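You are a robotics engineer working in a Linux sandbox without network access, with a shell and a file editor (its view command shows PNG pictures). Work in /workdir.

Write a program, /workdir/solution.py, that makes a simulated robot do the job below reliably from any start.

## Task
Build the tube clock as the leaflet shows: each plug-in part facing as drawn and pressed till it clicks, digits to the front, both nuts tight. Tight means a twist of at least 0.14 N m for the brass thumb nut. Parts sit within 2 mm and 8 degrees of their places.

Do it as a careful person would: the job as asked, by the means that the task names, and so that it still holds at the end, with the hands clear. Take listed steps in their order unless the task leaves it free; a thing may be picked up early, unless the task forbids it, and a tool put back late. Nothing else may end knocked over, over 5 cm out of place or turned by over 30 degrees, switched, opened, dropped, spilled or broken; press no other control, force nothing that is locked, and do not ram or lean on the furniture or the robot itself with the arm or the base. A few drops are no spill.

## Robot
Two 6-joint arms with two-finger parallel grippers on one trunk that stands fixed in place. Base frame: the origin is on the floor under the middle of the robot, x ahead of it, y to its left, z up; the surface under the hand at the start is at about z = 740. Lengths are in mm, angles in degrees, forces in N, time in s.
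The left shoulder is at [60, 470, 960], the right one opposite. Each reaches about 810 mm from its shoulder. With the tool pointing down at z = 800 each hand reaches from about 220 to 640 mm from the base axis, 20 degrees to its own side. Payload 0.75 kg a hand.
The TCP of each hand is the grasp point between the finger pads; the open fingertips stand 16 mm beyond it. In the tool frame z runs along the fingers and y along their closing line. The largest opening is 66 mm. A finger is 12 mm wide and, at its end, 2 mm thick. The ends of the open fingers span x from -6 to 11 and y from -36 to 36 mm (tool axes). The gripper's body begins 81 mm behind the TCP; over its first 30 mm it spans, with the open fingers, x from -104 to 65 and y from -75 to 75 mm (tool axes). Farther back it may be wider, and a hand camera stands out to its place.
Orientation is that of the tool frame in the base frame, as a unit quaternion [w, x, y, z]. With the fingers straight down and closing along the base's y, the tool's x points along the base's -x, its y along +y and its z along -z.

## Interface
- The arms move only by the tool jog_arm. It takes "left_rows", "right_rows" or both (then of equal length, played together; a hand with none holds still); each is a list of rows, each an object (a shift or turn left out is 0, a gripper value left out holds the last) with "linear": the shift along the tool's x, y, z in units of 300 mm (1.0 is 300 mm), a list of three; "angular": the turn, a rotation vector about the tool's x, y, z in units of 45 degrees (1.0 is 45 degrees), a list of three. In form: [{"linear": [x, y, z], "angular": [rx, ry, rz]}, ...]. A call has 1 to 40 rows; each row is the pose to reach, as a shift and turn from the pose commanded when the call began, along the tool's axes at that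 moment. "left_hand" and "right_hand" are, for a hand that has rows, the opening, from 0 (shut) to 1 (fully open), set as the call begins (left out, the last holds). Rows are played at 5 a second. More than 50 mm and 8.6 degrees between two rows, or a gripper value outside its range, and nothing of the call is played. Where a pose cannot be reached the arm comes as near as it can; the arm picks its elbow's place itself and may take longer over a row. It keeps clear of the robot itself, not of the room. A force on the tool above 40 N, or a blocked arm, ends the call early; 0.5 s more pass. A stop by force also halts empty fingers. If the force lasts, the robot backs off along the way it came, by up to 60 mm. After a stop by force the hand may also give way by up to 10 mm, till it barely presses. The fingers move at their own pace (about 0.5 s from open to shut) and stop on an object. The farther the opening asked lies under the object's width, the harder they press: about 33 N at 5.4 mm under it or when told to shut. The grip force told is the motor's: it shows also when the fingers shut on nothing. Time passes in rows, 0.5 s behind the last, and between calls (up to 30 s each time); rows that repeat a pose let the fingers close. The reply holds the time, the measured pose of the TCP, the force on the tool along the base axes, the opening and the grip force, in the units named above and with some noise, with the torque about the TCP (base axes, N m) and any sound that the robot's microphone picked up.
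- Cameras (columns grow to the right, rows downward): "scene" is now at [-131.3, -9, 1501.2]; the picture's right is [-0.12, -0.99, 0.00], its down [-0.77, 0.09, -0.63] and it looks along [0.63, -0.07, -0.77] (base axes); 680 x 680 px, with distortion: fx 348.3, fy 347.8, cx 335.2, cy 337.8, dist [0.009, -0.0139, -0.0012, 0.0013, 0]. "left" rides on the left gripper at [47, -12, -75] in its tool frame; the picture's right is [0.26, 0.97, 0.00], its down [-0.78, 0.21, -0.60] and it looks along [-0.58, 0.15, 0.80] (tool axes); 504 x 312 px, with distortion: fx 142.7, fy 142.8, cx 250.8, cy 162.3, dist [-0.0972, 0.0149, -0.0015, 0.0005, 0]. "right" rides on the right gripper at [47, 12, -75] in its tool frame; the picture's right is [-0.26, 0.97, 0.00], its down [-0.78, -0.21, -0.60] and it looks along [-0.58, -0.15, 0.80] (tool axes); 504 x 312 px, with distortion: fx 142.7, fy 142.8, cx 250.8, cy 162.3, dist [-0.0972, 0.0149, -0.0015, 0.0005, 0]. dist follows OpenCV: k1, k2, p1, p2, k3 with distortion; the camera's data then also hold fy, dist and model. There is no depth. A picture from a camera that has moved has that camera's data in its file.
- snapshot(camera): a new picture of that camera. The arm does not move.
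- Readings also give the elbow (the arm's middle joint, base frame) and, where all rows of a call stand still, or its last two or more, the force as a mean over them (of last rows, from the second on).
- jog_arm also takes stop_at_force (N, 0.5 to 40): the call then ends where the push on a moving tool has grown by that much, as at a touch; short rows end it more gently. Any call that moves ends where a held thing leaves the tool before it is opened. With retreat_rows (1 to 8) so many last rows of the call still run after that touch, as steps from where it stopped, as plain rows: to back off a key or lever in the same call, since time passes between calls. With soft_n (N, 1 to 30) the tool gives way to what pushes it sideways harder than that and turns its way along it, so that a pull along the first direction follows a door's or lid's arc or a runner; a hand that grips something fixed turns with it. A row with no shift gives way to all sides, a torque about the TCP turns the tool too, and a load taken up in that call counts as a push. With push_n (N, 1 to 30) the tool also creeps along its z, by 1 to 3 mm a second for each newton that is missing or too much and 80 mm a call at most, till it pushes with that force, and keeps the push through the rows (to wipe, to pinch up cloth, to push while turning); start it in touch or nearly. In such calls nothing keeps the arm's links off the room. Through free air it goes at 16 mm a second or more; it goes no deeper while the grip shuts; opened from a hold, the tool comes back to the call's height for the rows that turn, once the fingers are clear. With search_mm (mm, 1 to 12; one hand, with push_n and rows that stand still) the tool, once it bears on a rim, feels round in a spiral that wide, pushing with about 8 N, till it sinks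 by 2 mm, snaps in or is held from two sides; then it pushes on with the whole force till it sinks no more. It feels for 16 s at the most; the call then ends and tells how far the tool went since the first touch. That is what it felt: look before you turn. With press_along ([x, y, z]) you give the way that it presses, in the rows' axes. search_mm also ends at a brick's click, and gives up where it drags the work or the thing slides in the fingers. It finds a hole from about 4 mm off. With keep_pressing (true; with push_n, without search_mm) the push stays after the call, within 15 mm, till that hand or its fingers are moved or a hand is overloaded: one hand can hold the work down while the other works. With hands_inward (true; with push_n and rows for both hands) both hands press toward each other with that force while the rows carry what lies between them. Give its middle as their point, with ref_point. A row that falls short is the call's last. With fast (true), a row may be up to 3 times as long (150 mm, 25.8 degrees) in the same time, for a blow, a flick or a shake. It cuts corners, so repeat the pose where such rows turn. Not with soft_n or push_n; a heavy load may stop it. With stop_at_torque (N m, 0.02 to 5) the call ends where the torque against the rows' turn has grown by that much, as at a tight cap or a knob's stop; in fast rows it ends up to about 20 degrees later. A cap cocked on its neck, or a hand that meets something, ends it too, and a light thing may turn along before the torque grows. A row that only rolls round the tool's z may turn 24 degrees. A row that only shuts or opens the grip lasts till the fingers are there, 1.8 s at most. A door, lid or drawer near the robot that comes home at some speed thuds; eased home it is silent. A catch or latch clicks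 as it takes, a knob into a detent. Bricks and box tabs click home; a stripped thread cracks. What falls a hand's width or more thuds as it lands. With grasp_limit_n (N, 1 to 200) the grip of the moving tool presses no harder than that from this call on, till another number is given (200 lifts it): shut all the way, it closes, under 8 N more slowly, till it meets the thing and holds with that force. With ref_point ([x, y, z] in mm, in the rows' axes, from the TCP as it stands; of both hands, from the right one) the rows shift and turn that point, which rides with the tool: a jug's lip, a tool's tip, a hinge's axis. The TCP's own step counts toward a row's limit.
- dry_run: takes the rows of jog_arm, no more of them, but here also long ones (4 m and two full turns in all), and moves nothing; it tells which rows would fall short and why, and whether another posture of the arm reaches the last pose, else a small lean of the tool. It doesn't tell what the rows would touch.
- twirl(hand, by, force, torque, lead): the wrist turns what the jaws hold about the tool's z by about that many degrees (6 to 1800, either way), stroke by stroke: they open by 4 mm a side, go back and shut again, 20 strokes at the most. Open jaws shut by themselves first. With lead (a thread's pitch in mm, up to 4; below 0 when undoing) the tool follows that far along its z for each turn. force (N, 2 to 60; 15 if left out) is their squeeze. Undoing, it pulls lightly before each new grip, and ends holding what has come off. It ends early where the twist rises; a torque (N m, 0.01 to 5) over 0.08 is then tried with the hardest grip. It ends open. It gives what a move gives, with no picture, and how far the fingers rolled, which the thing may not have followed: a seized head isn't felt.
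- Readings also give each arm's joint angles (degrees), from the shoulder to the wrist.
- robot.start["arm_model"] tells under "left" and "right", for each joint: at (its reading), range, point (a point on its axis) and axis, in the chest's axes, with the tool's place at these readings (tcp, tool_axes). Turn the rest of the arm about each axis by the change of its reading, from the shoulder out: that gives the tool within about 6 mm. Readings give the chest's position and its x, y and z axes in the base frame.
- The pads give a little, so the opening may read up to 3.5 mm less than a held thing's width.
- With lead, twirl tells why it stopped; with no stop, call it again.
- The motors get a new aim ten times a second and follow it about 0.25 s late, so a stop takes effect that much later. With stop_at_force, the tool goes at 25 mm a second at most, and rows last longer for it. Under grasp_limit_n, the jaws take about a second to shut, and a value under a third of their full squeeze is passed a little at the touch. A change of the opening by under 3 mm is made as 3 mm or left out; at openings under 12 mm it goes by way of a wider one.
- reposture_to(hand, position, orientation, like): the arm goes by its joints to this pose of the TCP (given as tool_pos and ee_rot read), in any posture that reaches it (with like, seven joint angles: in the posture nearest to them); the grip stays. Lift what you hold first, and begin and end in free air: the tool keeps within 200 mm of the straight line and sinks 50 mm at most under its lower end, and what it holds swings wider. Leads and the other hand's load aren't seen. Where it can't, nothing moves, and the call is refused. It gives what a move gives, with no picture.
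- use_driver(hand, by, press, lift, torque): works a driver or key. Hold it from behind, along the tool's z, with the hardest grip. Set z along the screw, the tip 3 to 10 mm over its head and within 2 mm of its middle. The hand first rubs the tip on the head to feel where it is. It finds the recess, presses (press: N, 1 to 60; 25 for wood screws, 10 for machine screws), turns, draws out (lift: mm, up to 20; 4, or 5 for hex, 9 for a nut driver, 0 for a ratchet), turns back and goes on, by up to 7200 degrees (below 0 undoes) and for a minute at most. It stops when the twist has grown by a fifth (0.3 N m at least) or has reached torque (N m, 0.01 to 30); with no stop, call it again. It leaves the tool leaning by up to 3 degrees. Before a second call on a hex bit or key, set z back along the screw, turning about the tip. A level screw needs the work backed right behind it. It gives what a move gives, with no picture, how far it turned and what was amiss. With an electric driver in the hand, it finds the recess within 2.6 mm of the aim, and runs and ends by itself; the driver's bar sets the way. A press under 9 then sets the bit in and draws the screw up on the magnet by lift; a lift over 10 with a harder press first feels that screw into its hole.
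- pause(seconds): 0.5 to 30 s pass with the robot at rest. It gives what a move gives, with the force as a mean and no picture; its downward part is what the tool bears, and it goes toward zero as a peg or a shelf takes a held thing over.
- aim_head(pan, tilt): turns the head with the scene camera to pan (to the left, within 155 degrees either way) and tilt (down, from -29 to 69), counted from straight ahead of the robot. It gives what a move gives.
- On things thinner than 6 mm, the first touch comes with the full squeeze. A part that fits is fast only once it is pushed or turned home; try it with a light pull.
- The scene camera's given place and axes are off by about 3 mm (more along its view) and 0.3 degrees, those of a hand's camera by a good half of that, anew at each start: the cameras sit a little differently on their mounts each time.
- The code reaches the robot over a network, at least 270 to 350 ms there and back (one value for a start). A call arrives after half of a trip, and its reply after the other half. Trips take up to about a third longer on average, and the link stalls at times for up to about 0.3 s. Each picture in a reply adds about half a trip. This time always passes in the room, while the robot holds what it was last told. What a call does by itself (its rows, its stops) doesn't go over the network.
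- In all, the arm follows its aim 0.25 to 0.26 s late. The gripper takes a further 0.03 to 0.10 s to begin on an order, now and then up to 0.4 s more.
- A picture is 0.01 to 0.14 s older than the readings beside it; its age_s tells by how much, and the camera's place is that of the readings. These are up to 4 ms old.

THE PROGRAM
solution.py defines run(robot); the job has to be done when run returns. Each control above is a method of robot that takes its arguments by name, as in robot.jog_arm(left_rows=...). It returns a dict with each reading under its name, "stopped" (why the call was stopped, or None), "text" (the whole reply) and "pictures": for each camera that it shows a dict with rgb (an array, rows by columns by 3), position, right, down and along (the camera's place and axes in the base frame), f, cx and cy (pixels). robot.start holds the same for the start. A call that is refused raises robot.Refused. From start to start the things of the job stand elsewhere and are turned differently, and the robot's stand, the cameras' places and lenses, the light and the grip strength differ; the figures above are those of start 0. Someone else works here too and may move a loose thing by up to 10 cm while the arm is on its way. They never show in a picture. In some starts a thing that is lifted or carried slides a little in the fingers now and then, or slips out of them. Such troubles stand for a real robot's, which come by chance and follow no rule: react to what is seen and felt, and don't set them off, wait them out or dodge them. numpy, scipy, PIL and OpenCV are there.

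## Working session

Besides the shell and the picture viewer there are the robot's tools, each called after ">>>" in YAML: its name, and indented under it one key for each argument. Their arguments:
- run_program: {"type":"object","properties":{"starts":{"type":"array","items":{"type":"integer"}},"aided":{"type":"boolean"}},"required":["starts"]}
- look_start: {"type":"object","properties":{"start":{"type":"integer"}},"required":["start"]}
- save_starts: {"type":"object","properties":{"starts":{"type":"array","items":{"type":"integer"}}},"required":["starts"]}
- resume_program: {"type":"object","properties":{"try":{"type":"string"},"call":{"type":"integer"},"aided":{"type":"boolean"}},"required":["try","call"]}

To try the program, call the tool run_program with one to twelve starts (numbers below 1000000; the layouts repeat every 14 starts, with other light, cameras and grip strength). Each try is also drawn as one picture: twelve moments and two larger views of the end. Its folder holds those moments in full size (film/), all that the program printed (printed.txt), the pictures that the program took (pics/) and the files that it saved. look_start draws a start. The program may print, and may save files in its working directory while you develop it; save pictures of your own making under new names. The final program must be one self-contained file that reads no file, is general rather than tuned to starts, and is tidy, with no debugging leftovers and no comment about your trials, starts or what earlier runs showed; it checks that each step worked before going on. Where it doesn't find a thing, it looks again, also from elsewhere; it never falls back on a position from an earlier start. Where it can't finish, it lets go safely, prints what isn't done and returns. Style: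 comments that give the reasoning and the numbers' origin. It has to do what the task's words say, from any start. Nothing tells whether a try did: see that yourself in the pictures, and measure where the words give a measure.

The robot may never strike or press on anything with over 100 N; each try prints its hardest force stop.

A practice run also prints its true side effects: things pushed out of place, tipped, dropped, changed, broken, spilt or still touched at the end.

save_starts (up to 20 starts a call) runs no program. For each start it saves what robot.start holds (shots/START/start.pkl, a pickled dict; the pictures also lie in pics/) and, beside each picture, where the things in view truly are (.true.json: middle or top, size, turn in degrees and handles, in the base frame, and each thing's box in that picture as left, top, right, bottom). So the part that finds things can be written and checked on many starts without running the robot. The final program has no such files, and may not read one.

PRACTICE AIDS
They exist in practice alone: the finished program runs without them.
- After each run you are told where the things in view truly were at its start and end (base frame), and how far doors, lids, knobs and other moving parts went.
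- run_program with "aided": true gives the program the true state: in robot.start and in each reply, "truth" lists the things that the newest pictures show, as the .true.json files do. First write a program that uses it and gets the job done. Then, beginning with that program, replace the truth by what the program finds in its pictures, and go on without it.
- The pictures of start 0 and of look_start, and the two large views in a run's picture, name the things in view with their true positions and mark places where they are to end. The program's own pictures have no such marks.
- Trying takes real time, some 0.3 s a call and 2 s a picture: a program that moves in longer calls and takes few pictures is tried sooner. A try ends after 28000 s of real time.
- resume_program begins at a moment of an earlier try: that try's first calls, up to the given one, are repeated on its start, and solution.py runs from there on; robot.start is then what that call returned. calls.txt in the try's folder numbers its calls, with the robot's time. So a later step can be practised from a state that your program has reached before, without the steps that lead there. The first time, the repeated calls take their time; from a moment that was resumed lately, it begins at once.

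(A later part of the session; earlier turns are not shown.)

```bash
cd /workdir && cat src/50_arm.py src/55_room.py src/60_calib.py
```

```text
# ----------------------------------------------------------------------------
# The arms.
# ----------------------------------------------------------------------------

# Link lengths as robot.start["arm_model"] gives them.
UPPER_ARM, FOREARM, HAND = np.array([59.55, 0.0, 300.0]), 300.0, 199.7
TOOL_DOWN = np.diag([-1.0, 1.0, -1.0])
WIDEST = 66.0
# The joints' ranges from the same model, less a few degrees; the wrist is kept bent, off its singular line.
LOWEST, HIGHEST = np.array([-120.0, -60, 14, -110, 6, -170]), np.array([120.0, 68, 150, 110, 122, 170])
# Friction: a joint stays put until its order leads by SLACK degrees, and then stops within SCATTER.
SLACK = np.array([0.11, 0.8, 0.32, 0.2, 0.12, 0.12])
SCATTER = np.array([0.06, 0.07, 0.11, 0.1, 0.14, 0.14])
# N m for each degree by which an order leads its joint, from force readings against a fixed stop.
STIFFNESS = np.array([1.6, 4.6, 4.0, 1.0, 2.1, 0.25])
SHOULDER, WRIST = np.eye(6)[[1, 5]]


def quaternion_axes(quaternion):
    w, x, y, z = quaternion
    return Rotation.from_quat([x, y, z, w]).as_matrix()


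def heading_vector(heading):
    return turn(Z * heading)[:, 0]


def heading_of(vector):
    return float(np.degrees(np.arctan2(vector[1], vector[0])))


def pointing(heading, lean=0.0, toward=None):
    """Tool axes with the camera on the near side as one looks along heading, and the fingers
    leaning from straight down toward that heading or another one."""
    way = heading_vector(heading if toward is None else toward)
    return turn(np.cross(way, Z) * lean) @ turn(Z * heading) @ TOOL_DOWN


def camera_pose(picture):
    left, _, right = np.linalg.svd(np.stack([picture["right"], picture["down"], picture["along"]], 1))
    return pose(picture["position"], left @ right)


class Kinematics:
    """An arm's six joints, counted about the base's z or y when all stand at 0."""

    def __init__(self, shoulder):
        self.shoulder = np.asarray(shoulder, float)

    def chain(self, joints):
        """The tool's pose and its Jacobian (mm and degrees for a degree)."""
        axes, place, lines = np.eye(3), self.shoulder, []
        for angle, axis, link in zip(joints, (Z, Y, Y, Z, Y, Z), (0 * Z, UPPER_ARM, FOREARM * Z, 0 * Z, 0 * Z, HAND * Z)):
            lines.append((axes @ axis, place))
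            axes = axes @ turn(axis * angle)
            place = place + axes @ link
        directions, points = np.array(lines).transpose(1, 0, 2)
        return pose(place, axes), np.c_[np.radians(np.cross(directions, place - points)), directions].T

    def forward(self, joints):
        return self.chain(joints)[0]

    def inverse(self, tool):
        """The joints for a pose with the elbow up and the wrist bent down, or None beyond reach."""
        wrist = tool[:3, 3] - HAND * tool[:3, 2] - self.shoulder
        out, far, upper = np.hypot(*wrist[:2]), norm(wrist), norm(UPPER_ARM)
        cosine = (upper ** 2 + far ** 2 - FOREARM ** 2) / (2 * upper * far)
        if abs(cosine) >= 1:
            return None
        waist = np.degrees(np.arctan2(wrist[1], wrist[0]))
        first = np.arctan2(out, wrist[2]) - np.arccos(cosine)
        second = np.degrees(np.arctan2(out - upper * np.sin(first), wrist[2] - upper * np.cos(first)))
        shoulder = np.degrees(first - np.arctan2(UPPER_ARM[0], UPPER_ARM[2]))
        rest = (turn(Z * waist) @ turn(Y * second)).T @ tool[:3, :3]
        roll, bend, spin = np.degrees([np.arctan2(rest[1, 2], rest[0, 2]), np.arccos(np.clip(rest[2, 2], -1, 1)),
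                                       np.arctan2(rest[2, 1], -rest[2, 0])])
        return np.array([waist, shoulder, second - shoulder, roll, bend, spin])


class Arm(Kinematics):
    """An arm with its camera.  Poses are those of the real fingers, not the ones that the motors tell."""

    def __init__(self, link, side):
        start = link.robot.start
        super().__init__(np.add(start["chest position"], start["arm_model"][side]["point"][1]))
        self.link, self.side = link, side
        self.signs = np.ones(6) if side == "right" else np.array([-1.0, 1, 1, -1, 1, -1])
        self.offsets, self.stand, self.bend = np.zeros(6), np.zeros(3), np.eye(4)
        self.read(start)
        self.order = self.joints.copy()
        self.sag, self.slack = np.zeros(6), SLACK.copy()
        self.unsure = np.array([np.diag([0.3, 0.2 * slack]) ** 2 for slack in SLACK])
        self.lens = Lens(start["pictures"][side])
        self.told_mount = inv(self.forward(self.joints)) @ camera_pose(start["pictures"][side])
        self.mount = self.told_mount.copy()
        self.brightest = np.zeros((self.lens.height, self.lens.width), np.float32)
        self.views, self.held, self.parked = [], None, False
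        link.arms.append(self)

    def read(self, reply):
        """The joint readings are rounded to 0.1 degrees, a millimetre at the tool; the pose sharpens them."""
        joints = np.delete(reply[self.side + "_joint angles"], 2) * self.signs
        told = pose(reply[self.side + "_tool_pos"], quaternion_axes(reply[self.side + "_ee_rot"]))
        tool, jacobian = self.chain(joints)
        weights = 1 / np.array([0.1, 0.1, 0.1, 0.05, 0.05, 0.05])
        rows = np.vstack([jacobian * weights[:, None], np.eye(6) / 0.04])
        self.joints = joints + np.linalg.lstsq(rows, np.r_[gap(told, tool) * weights, np.zeros(6)], rcond=None)[0]
        self.force = np.array(reply[self.side + "_wrist_force"], float)
        self.torque = np.array(reply[self.side + "_torque"], float)
        self.opening = float(reply[self.side + "_opening"])

    def tool_at(self, joints):
        return shifted(self.forward(joints + self.offsets), self.stand) @ self.bend

    @property
    def tool(self):
        return self.tool_at(self.joints)

    def solve(self, tool):
        joints = self.inverse(shifted(tool, -self.stand) @ inv(self.bend))
        return None if joints is None else joints - self.offsets

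    def leeway(self, tool):
        """By how many degrees the joints stay inside their ranges at this pose; below 0 it is out of reach."""
        joints = self.solve(tool)
        return -90.0 if joints is None else float(np.minimum(joints - LOWEST, HIGHEST - joints).min())

    def outward(self, point):
        return heading_of(point - self.shoulder)

    def play(self, orders, **options):
        """Sends a list of joint orders as rows.  Gives the last reply."""
        steps, last, self.parked = [], self.order, False
        for order in orders:
            step = gap(self.forward(order), self.forward(last))
            count = int(max(norm(step[:3]) / 44, norm(step[3:]) / 7.8)) + 1
            steps += [last + (order - last) * (k + 1) / count for k in range(count)]
            last = order
        for first in range(0, len(steps), 40):
            part, back = steps[first:first + 40], inv(self.forward(self.order))
            moves = [back @ self.forward(order) for order in part]
            rows = [{"linear": (move[:3, 3] / 300).tolist(), "angular": (turn_of(move) / 45).tolist()} for move in moves]
            reply = self.link.call("jog_arm", **{self.side + "_rows": rows}, **options)
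            self.order = part[-1]
            # After a stop, and after a call that pushes, the robot takes the measured pose as its order.
            if reply["stopped"] or "push_n" in options or "out of reach" in reply["text"]:
                self.order = self.joints.copy()
                reply["short"] = True
                break
        return reply

    def follow(self, path, hold=2, free=True, **options):
        """Takes the joints along a path, each led by its slack, and then eases them.

        Only a move through free air tells anything about sag and slack.
        """
        orders, last, way = [], self.joints, np.zeros(6)
        start = self.joints
        for joints in path:
            moving = np.abs(joints - last) > SCATTER / 2
            way = np.where(moving, np.sign(joints - last), way)
            last = np.where(moving, joints, last)
            orders.append(joints + self.sag + way * self.slack)
        reply = self.play(orders + orders[-1:] * hold + [path[-1] + self.sag], **options)
        if free and "short" not in reply:
            self.learn(path[-1] - self.joints, way, np.abs(path[-1] - start).max())
        return reply

    def learn(self, short, way, travel):
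        """A Kalman step for each joint's sag and slack, from how far it fell short."""
        for k in range(6):
            self.unsure[k] += np.diag([0.015 + 0.01 * min(travel, 30), 0.001 * min(travel, 30)]) ** 2
            if way[k]:
                effect = np.array([1.0, way[k]])
                gain = self.unsure[k] @ effect / (effect @ self.unsure[k] @ effect + SCATTER[k] ** 2)
                self.sag[k] += gain[0] * short[k]
                self.slack[k] = np.clip(self.slack[k] + gain[1] * short[k], SLACK[k] / 2, SLACK[k] * 2)
                self.unsure[k] -= np.outer(gain, effect @ self.unsure[k])

    def line(self, target, pace=30.0, first=None):
        """Joint positions along the straight way to a pose."""
        first = self.joints if first is None else first
        start, goal = self.tool_at(first), self.solve(target)
        spin = goal[5] - first[5]
        step = gap(target @ pose(axes=turn(-Z * spin)), start)
        count = int(max(norm(step[:3]) / pace, norm(step[3:]) / 5, abs(spin) / 6.5)) + 1
        path = []
        for k in range(1, count):
            joints = self.solve(nudged(start, step * k / count) @ pose(axes=turn(Z * spin * k / count)))
            even = first + (goal - first) * k / count
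            if joints is None or (np.minimum(joints - LOWEST, HIGHEST - joints)[:5] < 0).any():
                joints = even
            joints[5] = even[5] + wrap(joints[5] - even[5])
            path.append(joints)
        return path + [goal]

    def move(self, *targets, pace=30.0, **options):
        path = [self.joints]
        for target in targets:
            path += self.line(target, pace, path[-1])
        return self.follow(path[1:], **options)

    def settle(self, target, within=0.6, tries=4, height=0.5):
        """Moves to a pose again and again until the readings have the fingers there; height is that error's weight."""
        for _ in range(tries):
            miss = gap(target, self.tool)
            if norm(miss[:3] * (1, 1, height)) < within and norm(miss[3:]) < 0.7:
                break
            self.move(target, pace=12)

    def lead(self, force, torque=(0, 0, 0)):
        """By how much the orders must lead the joints for the tool to exert this force and torque."""
        jacobian = self.chain(self.joints)[1]
        return (np.degrees(force) @ jacobian[:3] / 1000 + np.asarray(torque) @ jacobian[3:]) / STIFFNESS

    def press(self, force, at=(0, 0, 0), rows=6, **options):
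        """Builds up a force at a point of the tool.  A plain order to go down would push sideways too, half as hard."""
        lead = self.lead(force, np.cross(self.tool[:3, :3] @ at, force) / 1000)
        lead += np.clip(lead, -self.slack, self.slack) * 0.7
        start, end = self.order, self.joints + self.sag + lead
        ramp = [start + (end - start) * (k + 1) / rows for k in range(rows)]
        return self.play(ramp + [end] * 3, **options)

    def dipped(self, joints, by):
        """The joints with the tool let down so far by the shoulder alone."""
        return joints + SHOULDER * by / -self.chain(joints)[1][2, 1]

    def dip(self, by):
        """Lets the tool down with only one joint moving, which strays half as far as a straight move does."""
        end = self.order + SHOULDER * (self.dipped(self.joints, by) + self.sag + self.slack - self.order)
        return self.play([self.order + (end - self.order) * share for share in (0.5, 0.7, 0.85, 1, 1, 1)])

    def ease(self):
        """Takes all push off the tool, so that it does not spring aside when it comes free."""
        rest = self.joints + self.sag
        return self.play([(self.order + rest) / 2] + [rest] * 3)

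    def grip(self, opening, **options):
        return self.play([self.order] * 3, **{self.side + "_hand": opening / WIDEST}, **options)

    def look(self):
        picture = self.link.call("snapshot", camera=self.side)["pictures"][self.side]
        if self.opening > WIDEST - 0.5:
            self.brightest = np.maximum(self.brightest, picture["rgb"].mean(2, dtype=np.float32))
        return Shot(picture["rgb"], self.lens, self.tool @ self.mount, finger_mask(self.lens, self.mount, self.opening))


class Link:
    def __init__(self, robot):
        self.robot, self.arms, self.heard = robot, [], ""

    def call(self, name, **arguments):
        reply = getattr(self.robot, name)(**arguments)
        self.heard += str(reply.get("heard") or "")
        if "left_tool_pos" in reply:
            for arm in self.arms:
                arm.read(reply)
        return reply


# ----------------------------------------------------------------------------
# Keeping clear.  The hand is a cloud of points and each thing an upright box.
# ----------------------------------------------------------------------------


def box_points(low, high, spacing):
    """Points on the faces of a box."""
    lines = [np.linspace(a, b, int((b - a) / spacing) + 2) for a, b in zip(low, high)]
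    grid = np.stack(np.meshgrid(*lines), -1).reshape(-1, 3)
    return grid[((grid == low) | (grid == high)).any(1)]


# The body as the robot's description gives it, drawn on to the wrist, and the camera's housing.
BODY_POINTS = np.vstack([box_points((-104, -75, -111), (65, 75, -81), 20), box_points((-50, -50, -230), (65, 50, -111), 30),
                         [(x, y, z) for x, z in ((31, -88), (47, -75), (63, -62), (77, -81)) for y in (-35, -12, 12, 35)]])
# One finger, from its 2 mm end back to the slide: the corners of its section at each depth.
FINGER_POINTS = np.array([(x, y, z) for z in (16, 12, 8, 3, -3, -10, -20, -32, -45, -60)
                          for x in np.linspace(-2 - 0.36 * (16 - z), 10 + 0.2 * (16 - z), 4)
                          for y in (0.1 * (16 - z), 2.5 + 0.44 * (16 - z))])


def hand_points(opening):
    return np.vstack([finger_points(FINGER_POINTS, opening, 1), finger_points(FINGER_POINTS, opening, -1), BODY_POINTS])


def room_around(points, boxes):
    """The least distance from points to boxes, each the pose of its foot and a size as in Kind."""
    least = np.inf
    for frame, size in boxes:
        at = np.abs(carry(inv(frame), points) - Z * size[-1] / 2)
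        out = at - (*size[:2], size[2] / 2) if len(size) == 3 else np.c_[np.hypot(*at.T[:2]) - size[0], at[:, 2] - size[1] / 2]
        least = min(least, (np.linalg.norm(np.maximum(out, 0), axis=1) + np.minimum(out.max(1), 0)).min())
    return float(least)


def raised(arm, tool, by):
    """The pose so much higher, drawn in toward the shoulder as far as the arm's reach asks."""
    for back in range(0, 200, 5):
        higher = shifted(tool, Z * by - heading_vector(arm.outward(tool[:3, 3])) * back)
        if arm.leeway(higher) > 0:
            return higher
    return tool


def travel(arm, target, boxes, load=None, margin=22.0):
    """Takes the hand to a pose by the lowest way that keeps it and its load (points in the tool's frame) clear.

    The margin is twice what the soft joints sag on a long move.
    """
    points = hand_points(arm.opening) if load is None else np.vstack([hand_points(arm.opening), load])

    def room(tool):
        cloud = carry(tool, points)
        return min(room_around(cloud, boxes), cloud[:, 2].min() - TABLE)

    start, best = arm.tool, None
    lower = min(start[2, 3], target[2, 3])
    for rise in range(0, 281, 20):
        ends = [raised(arm, tool, max(lower + rise - tool[2, 3], 0)) for tool in (start, target)]
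        least = min(room(arm.tool_at(joints)) for joints in [arm.solve(ends[0])] + arm.line(ends[1], 20, arm.solve(ends[0]))
                    if joints is not None)
        if best is None or least > best[0] + 1:
            best = least, ends
        if least > margin:
            break
    over_start, over_target = best[1]
    if norm(gap(over_start, start)) > 1:
        reply = arm.move(over_start, over_target)
    else:
        reply = arm.move(over_target)
    if norm(gap(over_target, target)) > 1 and not reply["stopped"]:
        reply = arm.move(target, pace=20)
    return reply


def view_pose(arm, point, distance, spin=0.0, lean=0.0, toward=0.0):
    """A tool pose that has the point in the free upper half of the hand's picture.

    spin and toward count from the line that leads out from the shoulder.  The tool leans out
    farther where the arm would not reach otherwise.
    """
    out = arm.outward(point)
    sight = np.array([-0.12, -np.sign(arm.mount[1, 3]) * 0.08, 1.0])
    for more in range(0, 60, 4):
        axes = turn(np.cross(heading_vector(out), Z) * more) @ pointing(out + spin, lean, out + toward)
        tool = pose(point - axes @ (sight * distance + arm.mount[:3, 3]), axes)
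        if arm.leeway(tool) > 2:
            return tool
    return None


def calibrate(arms, anchors):
    """Finds the joints' zero errors from views of the base, which stands flat on the table.

    Each view is (joints, the base as the camera saw it, its information matrix, the number of the
    place where the base stood).  anchors holds a guess (x, y, yaw) for each place; better ones come back.
    """
    arms = [arm for arm in arms if arm.views]
    count = 14 * len(arms)
    # The robot's description allows for some degrees at the joints, and 6 mm or so in the head camera's guess.
    doubts = np.r_[np.tile([1.5, 1.5, 1.5, 3, 3, 3, 1, 1, 1, 0.2, 0.2, 0.2, 4, 4], len(arms)), np.tile([6, 6, 1], len(anchors))]
    guess = np.r_[np.zeros(count), np.ravel(anchors)]
    floor = np.diag([0.4, 0.4, 0.4, 0.3, 0.3, 0.1]) ** 2
    views = [(arm, joints, seen, np.linalg.inv(np.linalg.cholesky(4 * np.linalg.inv(sure) + floor)), place)
             for arm in arms for joints, seen, sure, place in arm.views]

    def misses(scaled):
        values = guess + scaled * doubts
        for arm, own in zip(arms, values[:count].reshape(-1, 14)):
            arm.offsets, arm.bend, arm.stand = own[:6], pose(own[6:9], turn(own[9:12])), np.r_[own[12:], 0]
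        stood = [level(x, y, TABLE, yaw) for x, y, yaw in values[count:].reshape(-1, 3)]
        return np.concatenate([white @ gap(arm.tool_at(joints) @ arm.mount @ seen, stood[place])
                               for arm, joints, seen, white, place in views] + [scaled])

    scaled = least_squares(misses, np.zeros(len(guess)), loss="soft_l1", f_scale=2, max_nfev=15).x
    misses(scaled)
    return (guess + scaled * doubts)[count:].reshape(-1, 3)


def find_blur(shot, solids, frame):
    """Cameras differ in sharpness; this keeps the blur with which the drawing fits best."""
    scores = {}
    for shot.lens.blur in (0.45, 0.55, 0.65, 0.8, 1.0, 1.25):
        match = Match(shot, solids, frame)
        scores[shot.lens.blur] = ((match.image - match.drawn) ** 2 * match.weight[..., None]).sum() / match.weight.sum()
    shot.lens.blur = min(scores, key=scores.get)
```

```bash
cd /workdir && cat src/70_bench.py src/75_plan.py src/90_run.py
```

```text
# ----------------------------------------------------------------------------
# What is known of the bench.
# ----------------------------------------------------------------------------

# The part of the table that the arms reach, as its middle and its half sizes.
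BENCH, BENCH_SPAN = np.array([515.0, -50.0, TABLE]), np.array([275.0, 470.0])
# How far a thing that stands on the table may be from upright and from its height (mm and degrees).
ON_TABLE = (0.5, 0.1, 0.1)


class Trouble(Exception):
    """A step went wrong in a way that another try may mend."""


def upright(frame, height):
    return level(frame[0, 3], frame[1, 3], height, yaw_of(frame))


def apart(frame, other):
    return norm(frame[:2, 3] - other[:2, 3])


class Thing:
    """A part; frame is the pose of its foot, on the base once it is mounted and else in the room."""

    snug = tight = False

    def __init__(self, kind, frame):
        self.kind, self.frame = kind, frame

    def cloud(self):
        size = self.kind.size
        return box_points((-size[0], -size[-2], 0), (size[0], size[-2], size[-1]), 15)


class Bench:
    def __init__(self, link):
        self.link, self.lens = link, Lens(link.robot.start["pictures"]["scene"])
        self.lens.blur, self.amiss = 0.6, np.zeros(3)
        self.base = self.rack = self.rest = None
        self.loose, self.mounted, self.decoys, self.clutter = [], [], [], np.zeros((0, 3))

    def wanted(self, name):
        """The places on the base that still lack this kind of part."""
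        return [level(*place) for place in dict(STEPS)[name]
                if not any(thing.kind.name == name and apart(thing.frame, pose(place)) < 5 for thing in self.mounted)]

    def clock(self):
        """The model of the base with what is on it."""
        return BASE + [solid.moved(*thing.frame[:3, 3]) for thing in self.mounted for solid in thing.kind.solids]

    def boxes(self, but=None):
        """All that the hands must keep clear of."""
        boxes = [(thing.frame, thing.kind.size) for thing in self.loose if thing is not but]
        if but is None or but.kind.name != "base":
            boxes += [(self.base, KINDS["base"].size)] + [(self.base @ level(x, RING_Y, 0), (12, RING_TOP)) for x in RINGS]
            boxes += [(self.base @ level(side * STUD_X, STUD_Y, 0), (2.5, STUD)) for side in (1, -1)]
            boxes += [(self.base @ thing.frame, thing.kind.size) for thing in self.mounted if thing is not but]
        if self.rest is not None and (but is None or but.kind.name != "plate"):
            boxes.append((self.rest, (85, 30, 12)))
        return boxes + ([] if self.rack is None else [(self.rack, KINDS["rack"].size)])

    def picture(self):
        picture = self.link.call("snapshot", camera="scene")["pictures"]["scene"]
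        return Shot(picture["rgb"], self.lens, shifted(camera_pose(picture), self.amiss))

    def find_large(self, shot, kind, solids, sketch=None):
        """The pose at which a large thing fits a picture best, if it fits well."""
        best = 0.3, None
        for score, frame in search(shot, kind, BENCH, BENCH_SPAN, 3, sketch):
            match = fit(shot, solids, frame, (20, 20, *ON_TABLE, 10), (2, 1, 0), judged=0)
            if score * match.score > best[0] and match.shown > 0.5:
                best = score * match.score, upright(match.frame, frame[2, 3])
        return best[1]

    def find_again(self, shot, kind, solids, frame):
        """Looks where a large thing stood before it looks everywhere."""
        if frame is not None:
            match = fit(shot, solids, upright(frame, TABLE), (10, 10, *ON_TABLE, 5), (2, 1, 0), judged=0)
            if match.score > 0.55:
                return upright(match.frame, TABLE)
        return self.find_large(shot, kind, solids, None if solids is kind.solids else solids)

    def of_kind(self, name):
        return [thing for thing in self.loose if thing.kind.name == name]

    def stock(self):
        """The model of the rack with the tubes that are left in it."""
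        return RACK + [solid.moved(*(inv(self.rack) @ tube.frame)[:3, 3])
                       for tube in self.of_kind("tube") for solid in TUBE_SKETCH]

    def move_rack(self, rack):
        """The rack looks the same half a turn round; its tubes go with it the shorter way."""
        if rack[:2, 0] @ self.rack[:2, 0] < 0:
            rack = rack @ level(0, 0, 0, 180)
        for tube in self.of_kind("tube"):
            tube.frame = rack @ inv(self.rack) @ tube.frame
        self.rack = rack

    def mend(self, by):
        """Corrects all that the head camera has told by a shift that the hands have found."""
        self.amiss, self.clutter = self.amiss + by, self.clutter + by
        for thing in self.loose:
            thing.frame = shifted(thing.frame, by)
        self.rack, self.rest = (None if frame is None else shifted(frame, by) for frame in (self.rack, self.rest))

    def survey(self, shot):
        """Takes stock of all things in a picture of the bench.  What it does not show is kept as known."""
        base = self.find_again(shot, KINDS["base"], self.clock() if self.mounted else BASE, self.base)
        if base is None:
            raise Trouble("the base is not in sight")
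        self.base, self.loose = base, self.of_kind("tube")
        shot = shot.without(shot.cover(self.clock(), base, 1))
        if self.rack is None:
            self.rack = self.find_large(shot, KINDS["rack"], FULL_RACK)
            if self.rack is not None:
                self.loose += [Thing(KINDS["tube"], self.rack @ level(x, y, 5)) for x, y in HOLES]
        else:
            rack = self.find_again(shot, KINDS["rack"], self.stock(), self.rack)
            self.move_rack(self.rack if rack is None else rack)
        if self.rack is not None:
            shot = shot.without(shot.cover(self.stock(), self.rack, 1))
        if self.wanted("plate"):
            plate = self.find_large(shot, KINDS["plate"], RESTING_PLATE)
            if plate is not None:
                self.loose.append(Thing(KINDS["plate"], plate))
                self.rest = upright(plate, TABLE)
                shot = shot.without(shot.cover(PLATE, plate, 1))
        self.clutter = specks(shot, BENCH, BENCH_SPAN)
        self.loose += self.small_parts(shot, BENCH, BENCH_SPAN)

    def small_parts(self, shot, middle, span):
        """Hands the specks out to the kinds of part still wanted, the best fits first."""
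        kinds = [KINDS[name] for name, _ in STEPS[:-1] if name != "plate" and self.wanted(name)]
        offers = [(score, kind, frame) for kind in kinds for score, frame in search(shot, kind, middle, span, 6)]
        found = []
        for score, kind, frame in sorted(offers, key=lambda offer: -offer[0]):
            if (score > 0.55 and sum(thing.kind is kind for thing in found) < len(self.wanted(kind.name))
                    and all(apart(frame, thing.frame) > 14 for thing in found)
                    and all(thing.kind is not kind or apart(frame, thing.frame) > 14 for thing in self.decoys)):
                found.append(Thing(kind, frame))
        return found


# ----------------------------------------------------------------------------
# Choosing a grip: one that an arm can reach and has room for, both where the
# thing lies and where it is to go.
# ----------------------------------------------------------------------------

# The outline of a finger's pad, from 35 mm up round the tip and back.
PAD = np.vstack([np.linspace(a, b, 40) for a, b in (((-14.6, 0, -18), (-2, 0, 17)), ((-2, 0, 17), (10, 0, 17)),
                                                    ((10, 0, 17), (17, 0, -18)))])
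# Leaning to the camera's side, the hand clears the table up to 45 degrees; the other way its long side dips early.
LEANS = (0, 5, 10, 15, 20, 25, 30, 35, 40, 45, -5, -10, -15, -20)
ALL_ROUND = np.arange(0, 360, 15)
# How high above a part's foot the fingertips end.  A module sinks 3 mm into its socket before it needs a push, and
# its board ends at 7 mm: held at 3 mm it has 4 mm in the pads.
TIP_HEIGHTS = {"chip": 3.0, "red module": 3.2, "blue module": 3.2, "buzzer": 4.8, "sleeve": 8.0, "nut": 2.5, "tube": 45.0}


class Grip:
    """The tool's pose in a thing's frame, with its lowest point at low and the pads centred on point below top."""

    def __init__(self, point, axes, low, top, width, gape, cost):
        pad = PAD @ axes.T
        lift = low - pad[:, 2].min()
        touching = pad[pad[:, 2] + lift < top]
        self.tool = pose((*(point - (touching.min(0) + touching.max(0))[:2] / 2), lift), axes)
        self.width, self.opening, self.cost = width, min(width + gape, WIDEST), cost


def grips(kind, rough=False):
    """The ways to hold a thing; rough ones only serve to bring it nearer."""
    if kind.name == "base":
        # The base is wider than the hand opens.  The notch between its two middle rings is near its centre.
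        return [Grip((0, RING_Y), pointing(heading, lean), BOARD + 4, RING_TOP, 19, 15, 0.5 * abs(lean))
                for heading in (0, 180) for lean in LEANS if abs(lean) <= 20]
    if kind.name == "plate":
        # The fingers go into two holes and take the web between them; a finger fits a hole up to 34 degrees of lean.
        return [Grip((x, RING_Y), pointing(heading, lean) @ turn(X * roll), -4.5, 3, width, 18,
                     0.003 * x * x + 0.15 * abs(lean) + 0.5 * abs(roll))
                for x, width in ((0, 5), (30.5, 14), (-30.5, 14), (61, 5), (-61, 5)) for heading in (90, 270)
                for lean in (0, 8, 15, 20, 25, 30, 34, -8, -15) for roll in (0, 6, -6, 12, -12)]
    low, top = TIP_HEIGHTS[kind.name], min(kind.size[-1], 62)
    if len(kind.size) == 2:
        sides = [(heading, kind.size[0], 0) for heading in ALL_ROUND]
    elif rough:
        # A light part turns square to the pads when they meet it a little askew.
        sides = [(90 * k + askew, kind.size[1 - k % 2], askew) for k in range(4) for askew in (0, 8, -8, 15, -15)]
    else:
        sides = [(0, kind.size[1], 0), (180, kind.size[1], 0)]
    steepest = 45 if rough else 15 if kind.name in PLUGS else 25
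    return [Grip((0, 0), pointing(heading, lean), min(low, 2.5) if rough and low < 10 else low, top, 2 * half, 14,
                 0.15 * abs(lean) + 0.1 * max(-lean, 0) + 0.3 * abs(askew) + 0.5 * max(lean - 40, 0))
            for heading, half, askew in sides for lean in LEANS if lean <= steepest]


def reach_cost(arm, tool, lift=0.0):
    """Counts against a pose near the end of a joint's range, where the arm is stretched and least exact."""
    joints = arm.solve(tool)
    if joints is None or (lift and arm.leeway(shifted(tool, Z * lift)) < 0):
        return np.inf
    leeway = np.minimum(joints - LOWEST, HIGHEST - joints).min()
    return np.inf if leeway < 0 else 0.3 * max(14 - leeway, 0) + 0.01 * abs(joints[5])


def room_cost(tool, opening, boxes, least=1.5):
    """Counts against a pose with little room round the hand."""
    cloud = carry(tool, hand_points(opening))
    body = cloud[-len(BODY_POINTS):]
    room = min(room_around(cloud, boxes), room_around(body, boxes) - 5, body[:, 2].min() - TABLE - 5)
    # The leaflets stand along the far edge of the mats, 690 mm out, and lean back by some 20 degrees.
    beyond = (body[:, 0] - 690 - 0.35 * (body[:, 2] - TABLE)).max()
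    return np.inf if room < least else 1.5 * max(6 - room, 0) + 0.2 * max(beyond + 15, 0)


def plan(arms, thing, goals, boxes, rough=False, lift=25.0):
    """The best (arm, grip, goal) to take a thing to one of the goals, each (cost, pose); None if there is none."""
    offers = []
    for arm in arms:
        starts = [(grip.cost + reach_cost(arm, thing.frame @ grip.tool, 15), grip) for grip in grips(thing.kind, rough)]
        for cost, grip in sorted(starts, key=lambda start: start[0]):
            if cost < np.inf:
                offers.append((cost, arm, grip))
    best = np.inf, None
    for cost, arm, grip in sorted(offers, key=lambda offer: offer[0]):
        if cost > best[0]:
            break
        start = thing.frame @ grip.tool
        cost += room_cost(start, grip.opening, boxes)
        if cost > best[0] or cost == np.inf:
            continue
        spin = arm.solve(start)[5]
        ends = [(extra + reach_cost(arm, goal @ grip.tool, lift), goal) for extra, goal in goals if cost + extra < best[0]]
        for more, goal in sorted(ends, key=lambda end: end[0]):
            if cost + more >= best[0]:
                break
            more += 0.01 * abs(arm.solve(goal @ grip.tool)[5] - spin) + room_cost(goal @ grip.tool, grip.width + 7, boxes, 0.5)
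            if cost + more < best[0]:
                best = cost + more, (arm, grip, goal)
    return best[1]


def recover(job):
    """Gets the hands empty and clear, and takes stock anew."""
    for arm in job.arms:
        thing = arm.held
        if thing in job.bench.mounted:
            job.let_go(arm, 14)
        elif thing is not None:
            arm.ease()
            arm.move(raised(arm, arm.tool, 40), pace=6, free=False)
            job.check_hold(arm)
            job.set_down(arm, thing.frame)
        else:
            arm.ease()
            arm.grip(max(arm.opening, 30))
            arm.move(raised(arm, arm.tool, 40), pace=6, free=False)
    job.survey()


def finish(job):
    for attempt in range(10):
        try:
            if attempt:
                recover(job)
            job.build()
            return print("The clock is built.")
        except Trouble as trouble:
            print(f"Trying again: {trouble}.")
    print("The clock is not finished.")
```

```bash
cd /workdir && cat src/80_job.py
```

```text
# ----------------------------------------------------------------------------
# Handling: looking closely, taking, carrying and letting go.
# ----------------------------------------------------------------------------

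# Where the base is built on: across the robot, digits toward it, near enough for both arms to reach all of it.
WORK_PLACE = (300.0, -20.0, -90.0)
# Views for calibration as (distance, spin, lean, toward); between them they work every joint.
VIEWS = [(230, 0, 0, 0), (190, 60, 0, 0), (180, 100, 25, 100), (170, 0, 30, 0), (180, -100, 25, -100),
         (170, -40, 25, 70), (170, 40, 25, -70)]


class Handling:
    def __init__(self, robot):
        self.link = Link(robot)
        self.arms = [Arm(self.link, side) for side in ("left", "right")]
        self.bench = Bench(self.link)
        self.anchors = []

    def other(self, arm):
        return self.arms[arm is self.arms[0]]

    def ready(self):
        return [arm for arm in self.arms if len(arm.views) >= 4]

    def go(self, arm, target):
        """Moves a hand and its load through free air."""
        if not self.other(arm).parked and self.other(arm).held is None:
            self.park(self.other(arm))
        self.fly(arm, target)

    def fly(self, arm, target):
        thing = arm.held
        load = None if thing is None else carry(arm.hold, thing.cloud())
        reply = travel(arm, target, [] if self.bench.base is None else self.bench.boxes(thing), load)
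        self.check_hold(arm)
        if reply["stopped"]:
            raise Trouble(f"the {arm.side} arm was stopped: {reply['stopped']}")

    def park(self, arm):
        """Puts a hand beside the bench, out of the other's way and out of the head camera's view."""
        if not arm.parked:
            self.fly(arm, pose((300, np.sign(arm.shoulder[1]) * 430, 960), pointing(0)))
            arm.parked = True

    def survey(self):
        for arm in self.arms:
            self.park(arm)
        self.bench.survey(self.bench.picture())

    def learn_arm(self, arm, views):
        """Looks at the base from several sides, to learn how far the arm's readings are off."""
        bench = self.bench
        arm.grip(WIDEST)
        for distance, spin, lean, toward in views:
            for farther in range(0, 121, 20):
                tool = view_pose(arm, carry(bench.base, 15 * Z), distance + farther, spin, lean, toward)
                # Before calibration the hand may be 20 mm from where it is read.
                if tool is not None and room_around(carry(tool, hand_points(WIDEST)), bench.boxes()) > 35:
                    break
            else:
                continue
            self.go(arm, tool)
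            shot = arm.look()
            match = fit(shot, BASE, slide(shot, BASE, bench.base, 30, 1.5)[1], (10, 10, 10, 5, 5, 5), (3, 1.5, 0.7, 0), rounds=5)
            if match.score < 0.75:
                continue
            if not arm.views:
                find_blur(shot, BASE, match.frame)
            arm.views.append((arm.joints.copy(), inv(shot.camera) @ match.frame, match.sure, len(self.anchors) - 1))
            arm.mount = find_mount(arm.lens, arm.brightest, arm.told_mount)
            places = calibrate(self.arms, self.anchors)
            bench.base = level(*places[-1, :2], TABLE, places[-1, 2])

    def learn_arms(self, *lessons):
        """Calibrates on the base where the head camera has just seen it, and then that camera on the arms."""
        bench, seen = self.bench, self.bench.base
        self.anchors.append((*seen[:2, 3], yaw_of(seen)))
        for arm, views in lessons:
            self.learn_arm(arm, views)
        bench.mend(bench.base[:3, 3] - seen[:3, 3])

    def see_base(self, arm, shot):
        """Measures the base in a hand's picture."""
        bench, model = self.bench, self.bench.clock()
        if arm.held is not None:
            shot = shot.without(shot.cover(arm.held.kind.solids, arm.tool @ arm.hold))
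        other = self.other(arm)
        if other.held is not None:
            shot = shot.without(grow(finger_mask(shot.lens, inv(other.tool) @ shot.camera, other.opening), 2))
        known = upright(bench.base, TABLE)
        match = fit(shot, model, bench.base, (4, 4, 1.5, 0.5, 0.5, 3), (3, 1.2, 0), known)
        if match.score < 0.62:
            known = max((slide(shot, model, known @ level(0, 0, 0, yaw), 40, 1.5) for yaw in (0, 7, -7)), key=first_of)[1]
            match = max(match, fit(shot, model, known, (10, 10, 1.5, 0.5, 0.5, 8), (3, 1.5, 0.7, 0)), key=score_of)
        if match.score < 0.5 or match.shown < 0.1:
            raise Trouble("the base is not where it was")
        bench.base = match.frame

    def see_loose(self, arm, thing, span):
        """Measures a thing that lies within span of where it was last seen."""
        kind, shot, height = thing.kind, arm.look(), thing.frame[2, 3]
        starts = [thing.frame]
        if kind.name == "base":
            self.see_base(arm, shot)
            thing.frame = upright(self.bench.base, TABLE)
            return
        if kind.name == "tube":
            shot = self.only_tube(shot, thing)
        elif kind.large:
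            starts.append(slide(shot, kind.sketch, thing.frame, span, 1.5)[1])
        else:
            reach = span * shot.lens.focus[0] / norm(thing.frame[:3, 3] - shot.camera[:3, 3])
            turns = kind.turns if span > 10 else [0]
            starts = [max((spot(shot, kind.solids, thing.frame @ level(0, 0, 0, yaw), reach) for yaw in turns), key=first_of)[1]]
        solids = TUBE if kind.name == "tube" else kind.solids
        doubt = (4, 4, 2, 0.3, 0.3, 8) if kind.large else (4, 4, *ON_TABLE, 0.01 if kind.round or kind.name == "tube" else 8)
        match = max((fit(shot, solids, start, doubt, (2, 1, 0)) for start in starts), key=score_of)
        if match.score < 0.65 or match.shown < 0.3:
            self.bench.decoys.append(thing)
            raise Trouble(f"the {kind.name} is not where it was")
        thing.frame = upright(match.frame, match.frame[2, 3] if kind.large else height)

    def only_tube(self, shot, tube):
        """Hides the other tubes from a picture, as far as they do not stand behind this one."""
        def distance(thing):
            return apart(thing.frame, shot.camera)

        own = shot.cover([Solid((0, 0, 7), 11, 55, "glass")], tube.frame, 0)
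        for thing in self.bench.loose:
            if thing.kind is tube.kind and thing is not tube:
                cover = shot.cover([Solid((0, 0, 9.5), 11, 66, "glass")], thing.frame, 1)
                shot = shot.without(cover if distance(thing) < distance(tube) else cover & ~own)
        return shot

    def see_gripped(self, arm):
        """Measures a thing that the pads have closed on, while it still stands and its height is known."""
        shot, kind = arm.look(), arm.held.kind
        doubt = (1.5, 1.5, 0.2, 0.3, 0.3, 0.01 if kind.round else 2)
        match = fit(shot, TUBE if kind.name == "tube" else kind.solids, arm.tool @ arm.hold, doubt, (2, 1, 0))
        if match.score > 0.6:
            arm.hold = inv(arm.tool) @ match.frame
        arm.taken, arm.pushed = arm.hold, False

    def see_held(self, arm, shot):
        """Measures how the held thing sits in the fingers.

        The pads fix it across them.  By its weight it slides down or swings; after a push it may be anywhere along them.
        """
        kind = arm.held.kind
        doubt = (1.5, 1.5, 2, 2, 5, 1.5) if kind.large else (1.5 if arm.pushed else 0.4, 0.3, 2, 0.5, 3, 0.5)
        match = fit(Shot(shot.image, shot.lens, arm.mount, shot.hidden), TUBE if kind.name == "tube" else kind.solids,
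                    arm.hold, doubt, (2, 1, 0), arm.taken)
        middles = [shot.lens.pixels(carry(inv(arm.mount) @ hold, Z * kind.size[-1] / 2)) for hold in (match.frame, arm.taken)]
        if match.score > 0.55:
            # Against the busy board a small part is only good to a pixel, so less than that is no slide.
            arm.hold = match.frame if kind.large or norm(np.subtract(*middles)) > 1.0 else arm.taken
        return match.score

    def check_hold(self, arm):
        """No part is under 5 mm wide, and the pads give by 3.5 mm at most."""
        if arm.held is not None and arm.opening < 1.5:
            name, arm.held = arm.held.kind.name, None
            raise Trouble(f"the {name} is no longer in the hand")

    def feel_table(self, arm, thing, grip):
        """Lets the open fingertips down on the table beside a part.

        Far from the base the arm's height is some 3 mm off, and the pictures' error lies along their line of sight.
        """
        tool, sight = thing.frame @ grip.tool, thing.frame[:3, 3] - (arm.tool @ arm.mount)[:3, 3]
        arm.move(tool, shifted(tool, Z * (thing.frame[2, 3] - 6 - carry(tool, PAD)[:, 2].min())), pace=4, free=False)
        felt = carry(arm.tool, PAD)[:, 2].min()
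        thing.frame = shifted(thing.frame, sight * np.clip(felt - thing.frame[2, 3], -5, 3) / sight[2])

    def take(self, thing, goals, rough=False):
        """Takes a thing with a grip that serves for one of the goals.  Gives the arm and that goal, or None."""
        for _ in range(3):
            choice = plan(self.ready(), thing, goals, self.bench.boxes(thing), rough)
            if choice is None:
                return None
            arm, grip, goal = choice
            planned = thing.frame
            arm.grip(grip.opening)
            self.go(arm, thing.frame @ grip.tool @ pose(-50 * Z))
            self.see_loose(arm, thing, 30)
            near = thing.frame @ grip.tool
            if abs(gap(thing.frame, planned)[5]) < 12 and arm.leeway(near) > 0 and room_cost(
                    near, grip.opening, self.bench.boxes(thing), 0) < np.inf:
                break
        else:
            raise Trouble(f"no steady view of the {thing.kind.name}")
        # The last look is taken with the fingertips just above the thing.
        above = 6 + thing.kind.size[-1] - carry(grip.tool, 17 * Z)[2]
        arm.move(thing.frame @ grip.tool @ pose(-above / -grip.tool[2, 2] * Z), pace=10)
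        self.see_loose(arm, thing, 8)
        arm.settle(thing.frame @ grip.tool @ pose(-above / -grip.tool[2, 2] * Z), 1.2, 2)
        if thing.kind.name in TIP_HEIGHTS and thing.frame[2, 3] < TABLE + 4 and thing.kind.name != "tube":
            self.feel_table(arm, thing, grip)
        arm.move(thing.frame @ grip.tool, pace=4, free=False)
        arm.settle(thing.frame @ grip.tool, 0.9, 3, height=1.5)
        arm.grip(0)
        # The pads give by 3.5 mm at most.
        if not -4.5 < arm.opening - grip.width < 2:
            self.let_go(arm, grip.opening - arm.opening)
            raise Trouble(f"the {thing.kind.name} is not square between the fingers")
        arm.held, arm.hold = thing, inv(arm.tool) @ thing.frame
        # The pads have drawn the thing to their middle.
        arm.hold[1, 3] = inv(grip.tool)[1, 3]
        if thing in self.bench.loose:
            self.bench.loose.remove(thing)
        self.see_gripped(arm)
        arm.move(raised(arm, arm.tool, 15), pace=5, free=False)
        arm.move(raised(arm, arm.tool, 15), pace=8)
        self.check_hold(arm)
        return arm, goal

    def let_go(self, arm, gape=8):
        arm.ease()
        arm.grip(arm.opening + gape)
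        arm.held = None
        arm.move(arm.tool @ pose(-14 * Z), pace=4, free=False)
        arm.move(arm.tool @ pose(-36 * Z), pace=12)

    def set_down(self, arm, goal):
        """Lowers the held thing on to a level place, 3 mm farther than it should go, and lets go."""
        thing = arm.held
        self.go(arm, shifted(goal @ inv(arm.hold), 18 * Z))
        arm.settle(shifted(goal @ inv(arm.hold), 14 * Z), 1.0, 2)
        self.check_hold(arm)
        arm.move(shifted(goal @ inv(arm.hold), -3 * Z), pace=3, free=False)
        thing.frame = upright(arm.tool @ arm.hold, goal[2, 3])
        self.let_go(arm, 14)
        if thing.kind.name == "base":
            self.bench.base = thing.frame
        else:
            self.bench.loose.append(thing)

    def free_places(self, thing, avoid):
        """Goals on the open table, with room for the fingers round them and within easy reach."""
        bench = self.bench
        boxes = bench.boxes(thing) + [(avoid, (130, 55, 20))] + [(pose(place), (12, 10)) for place in bench.clutter]
        places = [np.array([x, y, TABLE]) for x in range(290, 521, 25) for y in range(-375, 376, 25)]
        places = [place for place in places if room_around(place[None] + 5 * Z, boxes) > 38
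                  and min(norm((place - arm.shoulder)[:2]) for arm in self.ready()) < 540]
        places.sort(key=lambda place: norm(place - thing.frame[:3, 3]))
        return [(0.01 * norm(place - thing.frame[:3, 3]), level(*place, yaw)) for place in places[:6] for yaw in ALL_ROUND[::2]]

    def spare_places(self, thing, avoid):
        if thing.kind.name != "tube":
            return self.free_places(thing, avoid)
        holes = [self.bench.rack @ level(x, y, 5) for x, y in HOLES]
        return [(0.02 * min(apart(hole, pose(arm.shoulder)) for arm in self.arms), hole @ level(0, 0, 0, yaw))
                for hole in holes for yaw in ALL_ROUND if all(apart(hole, other.frame) > 15 for other in self.bench.loose)]

    def shift(self, thing, avoid):
        """Takes a part to a free place where it is easy to get at."""
        taken = self.take(thing, self.spare_places(thing, avoid), rough=True)
        if taken is None:
            raise Trouble(f"the {thing.kind.name} is out of reach")
        self.set_down(*taken)
```

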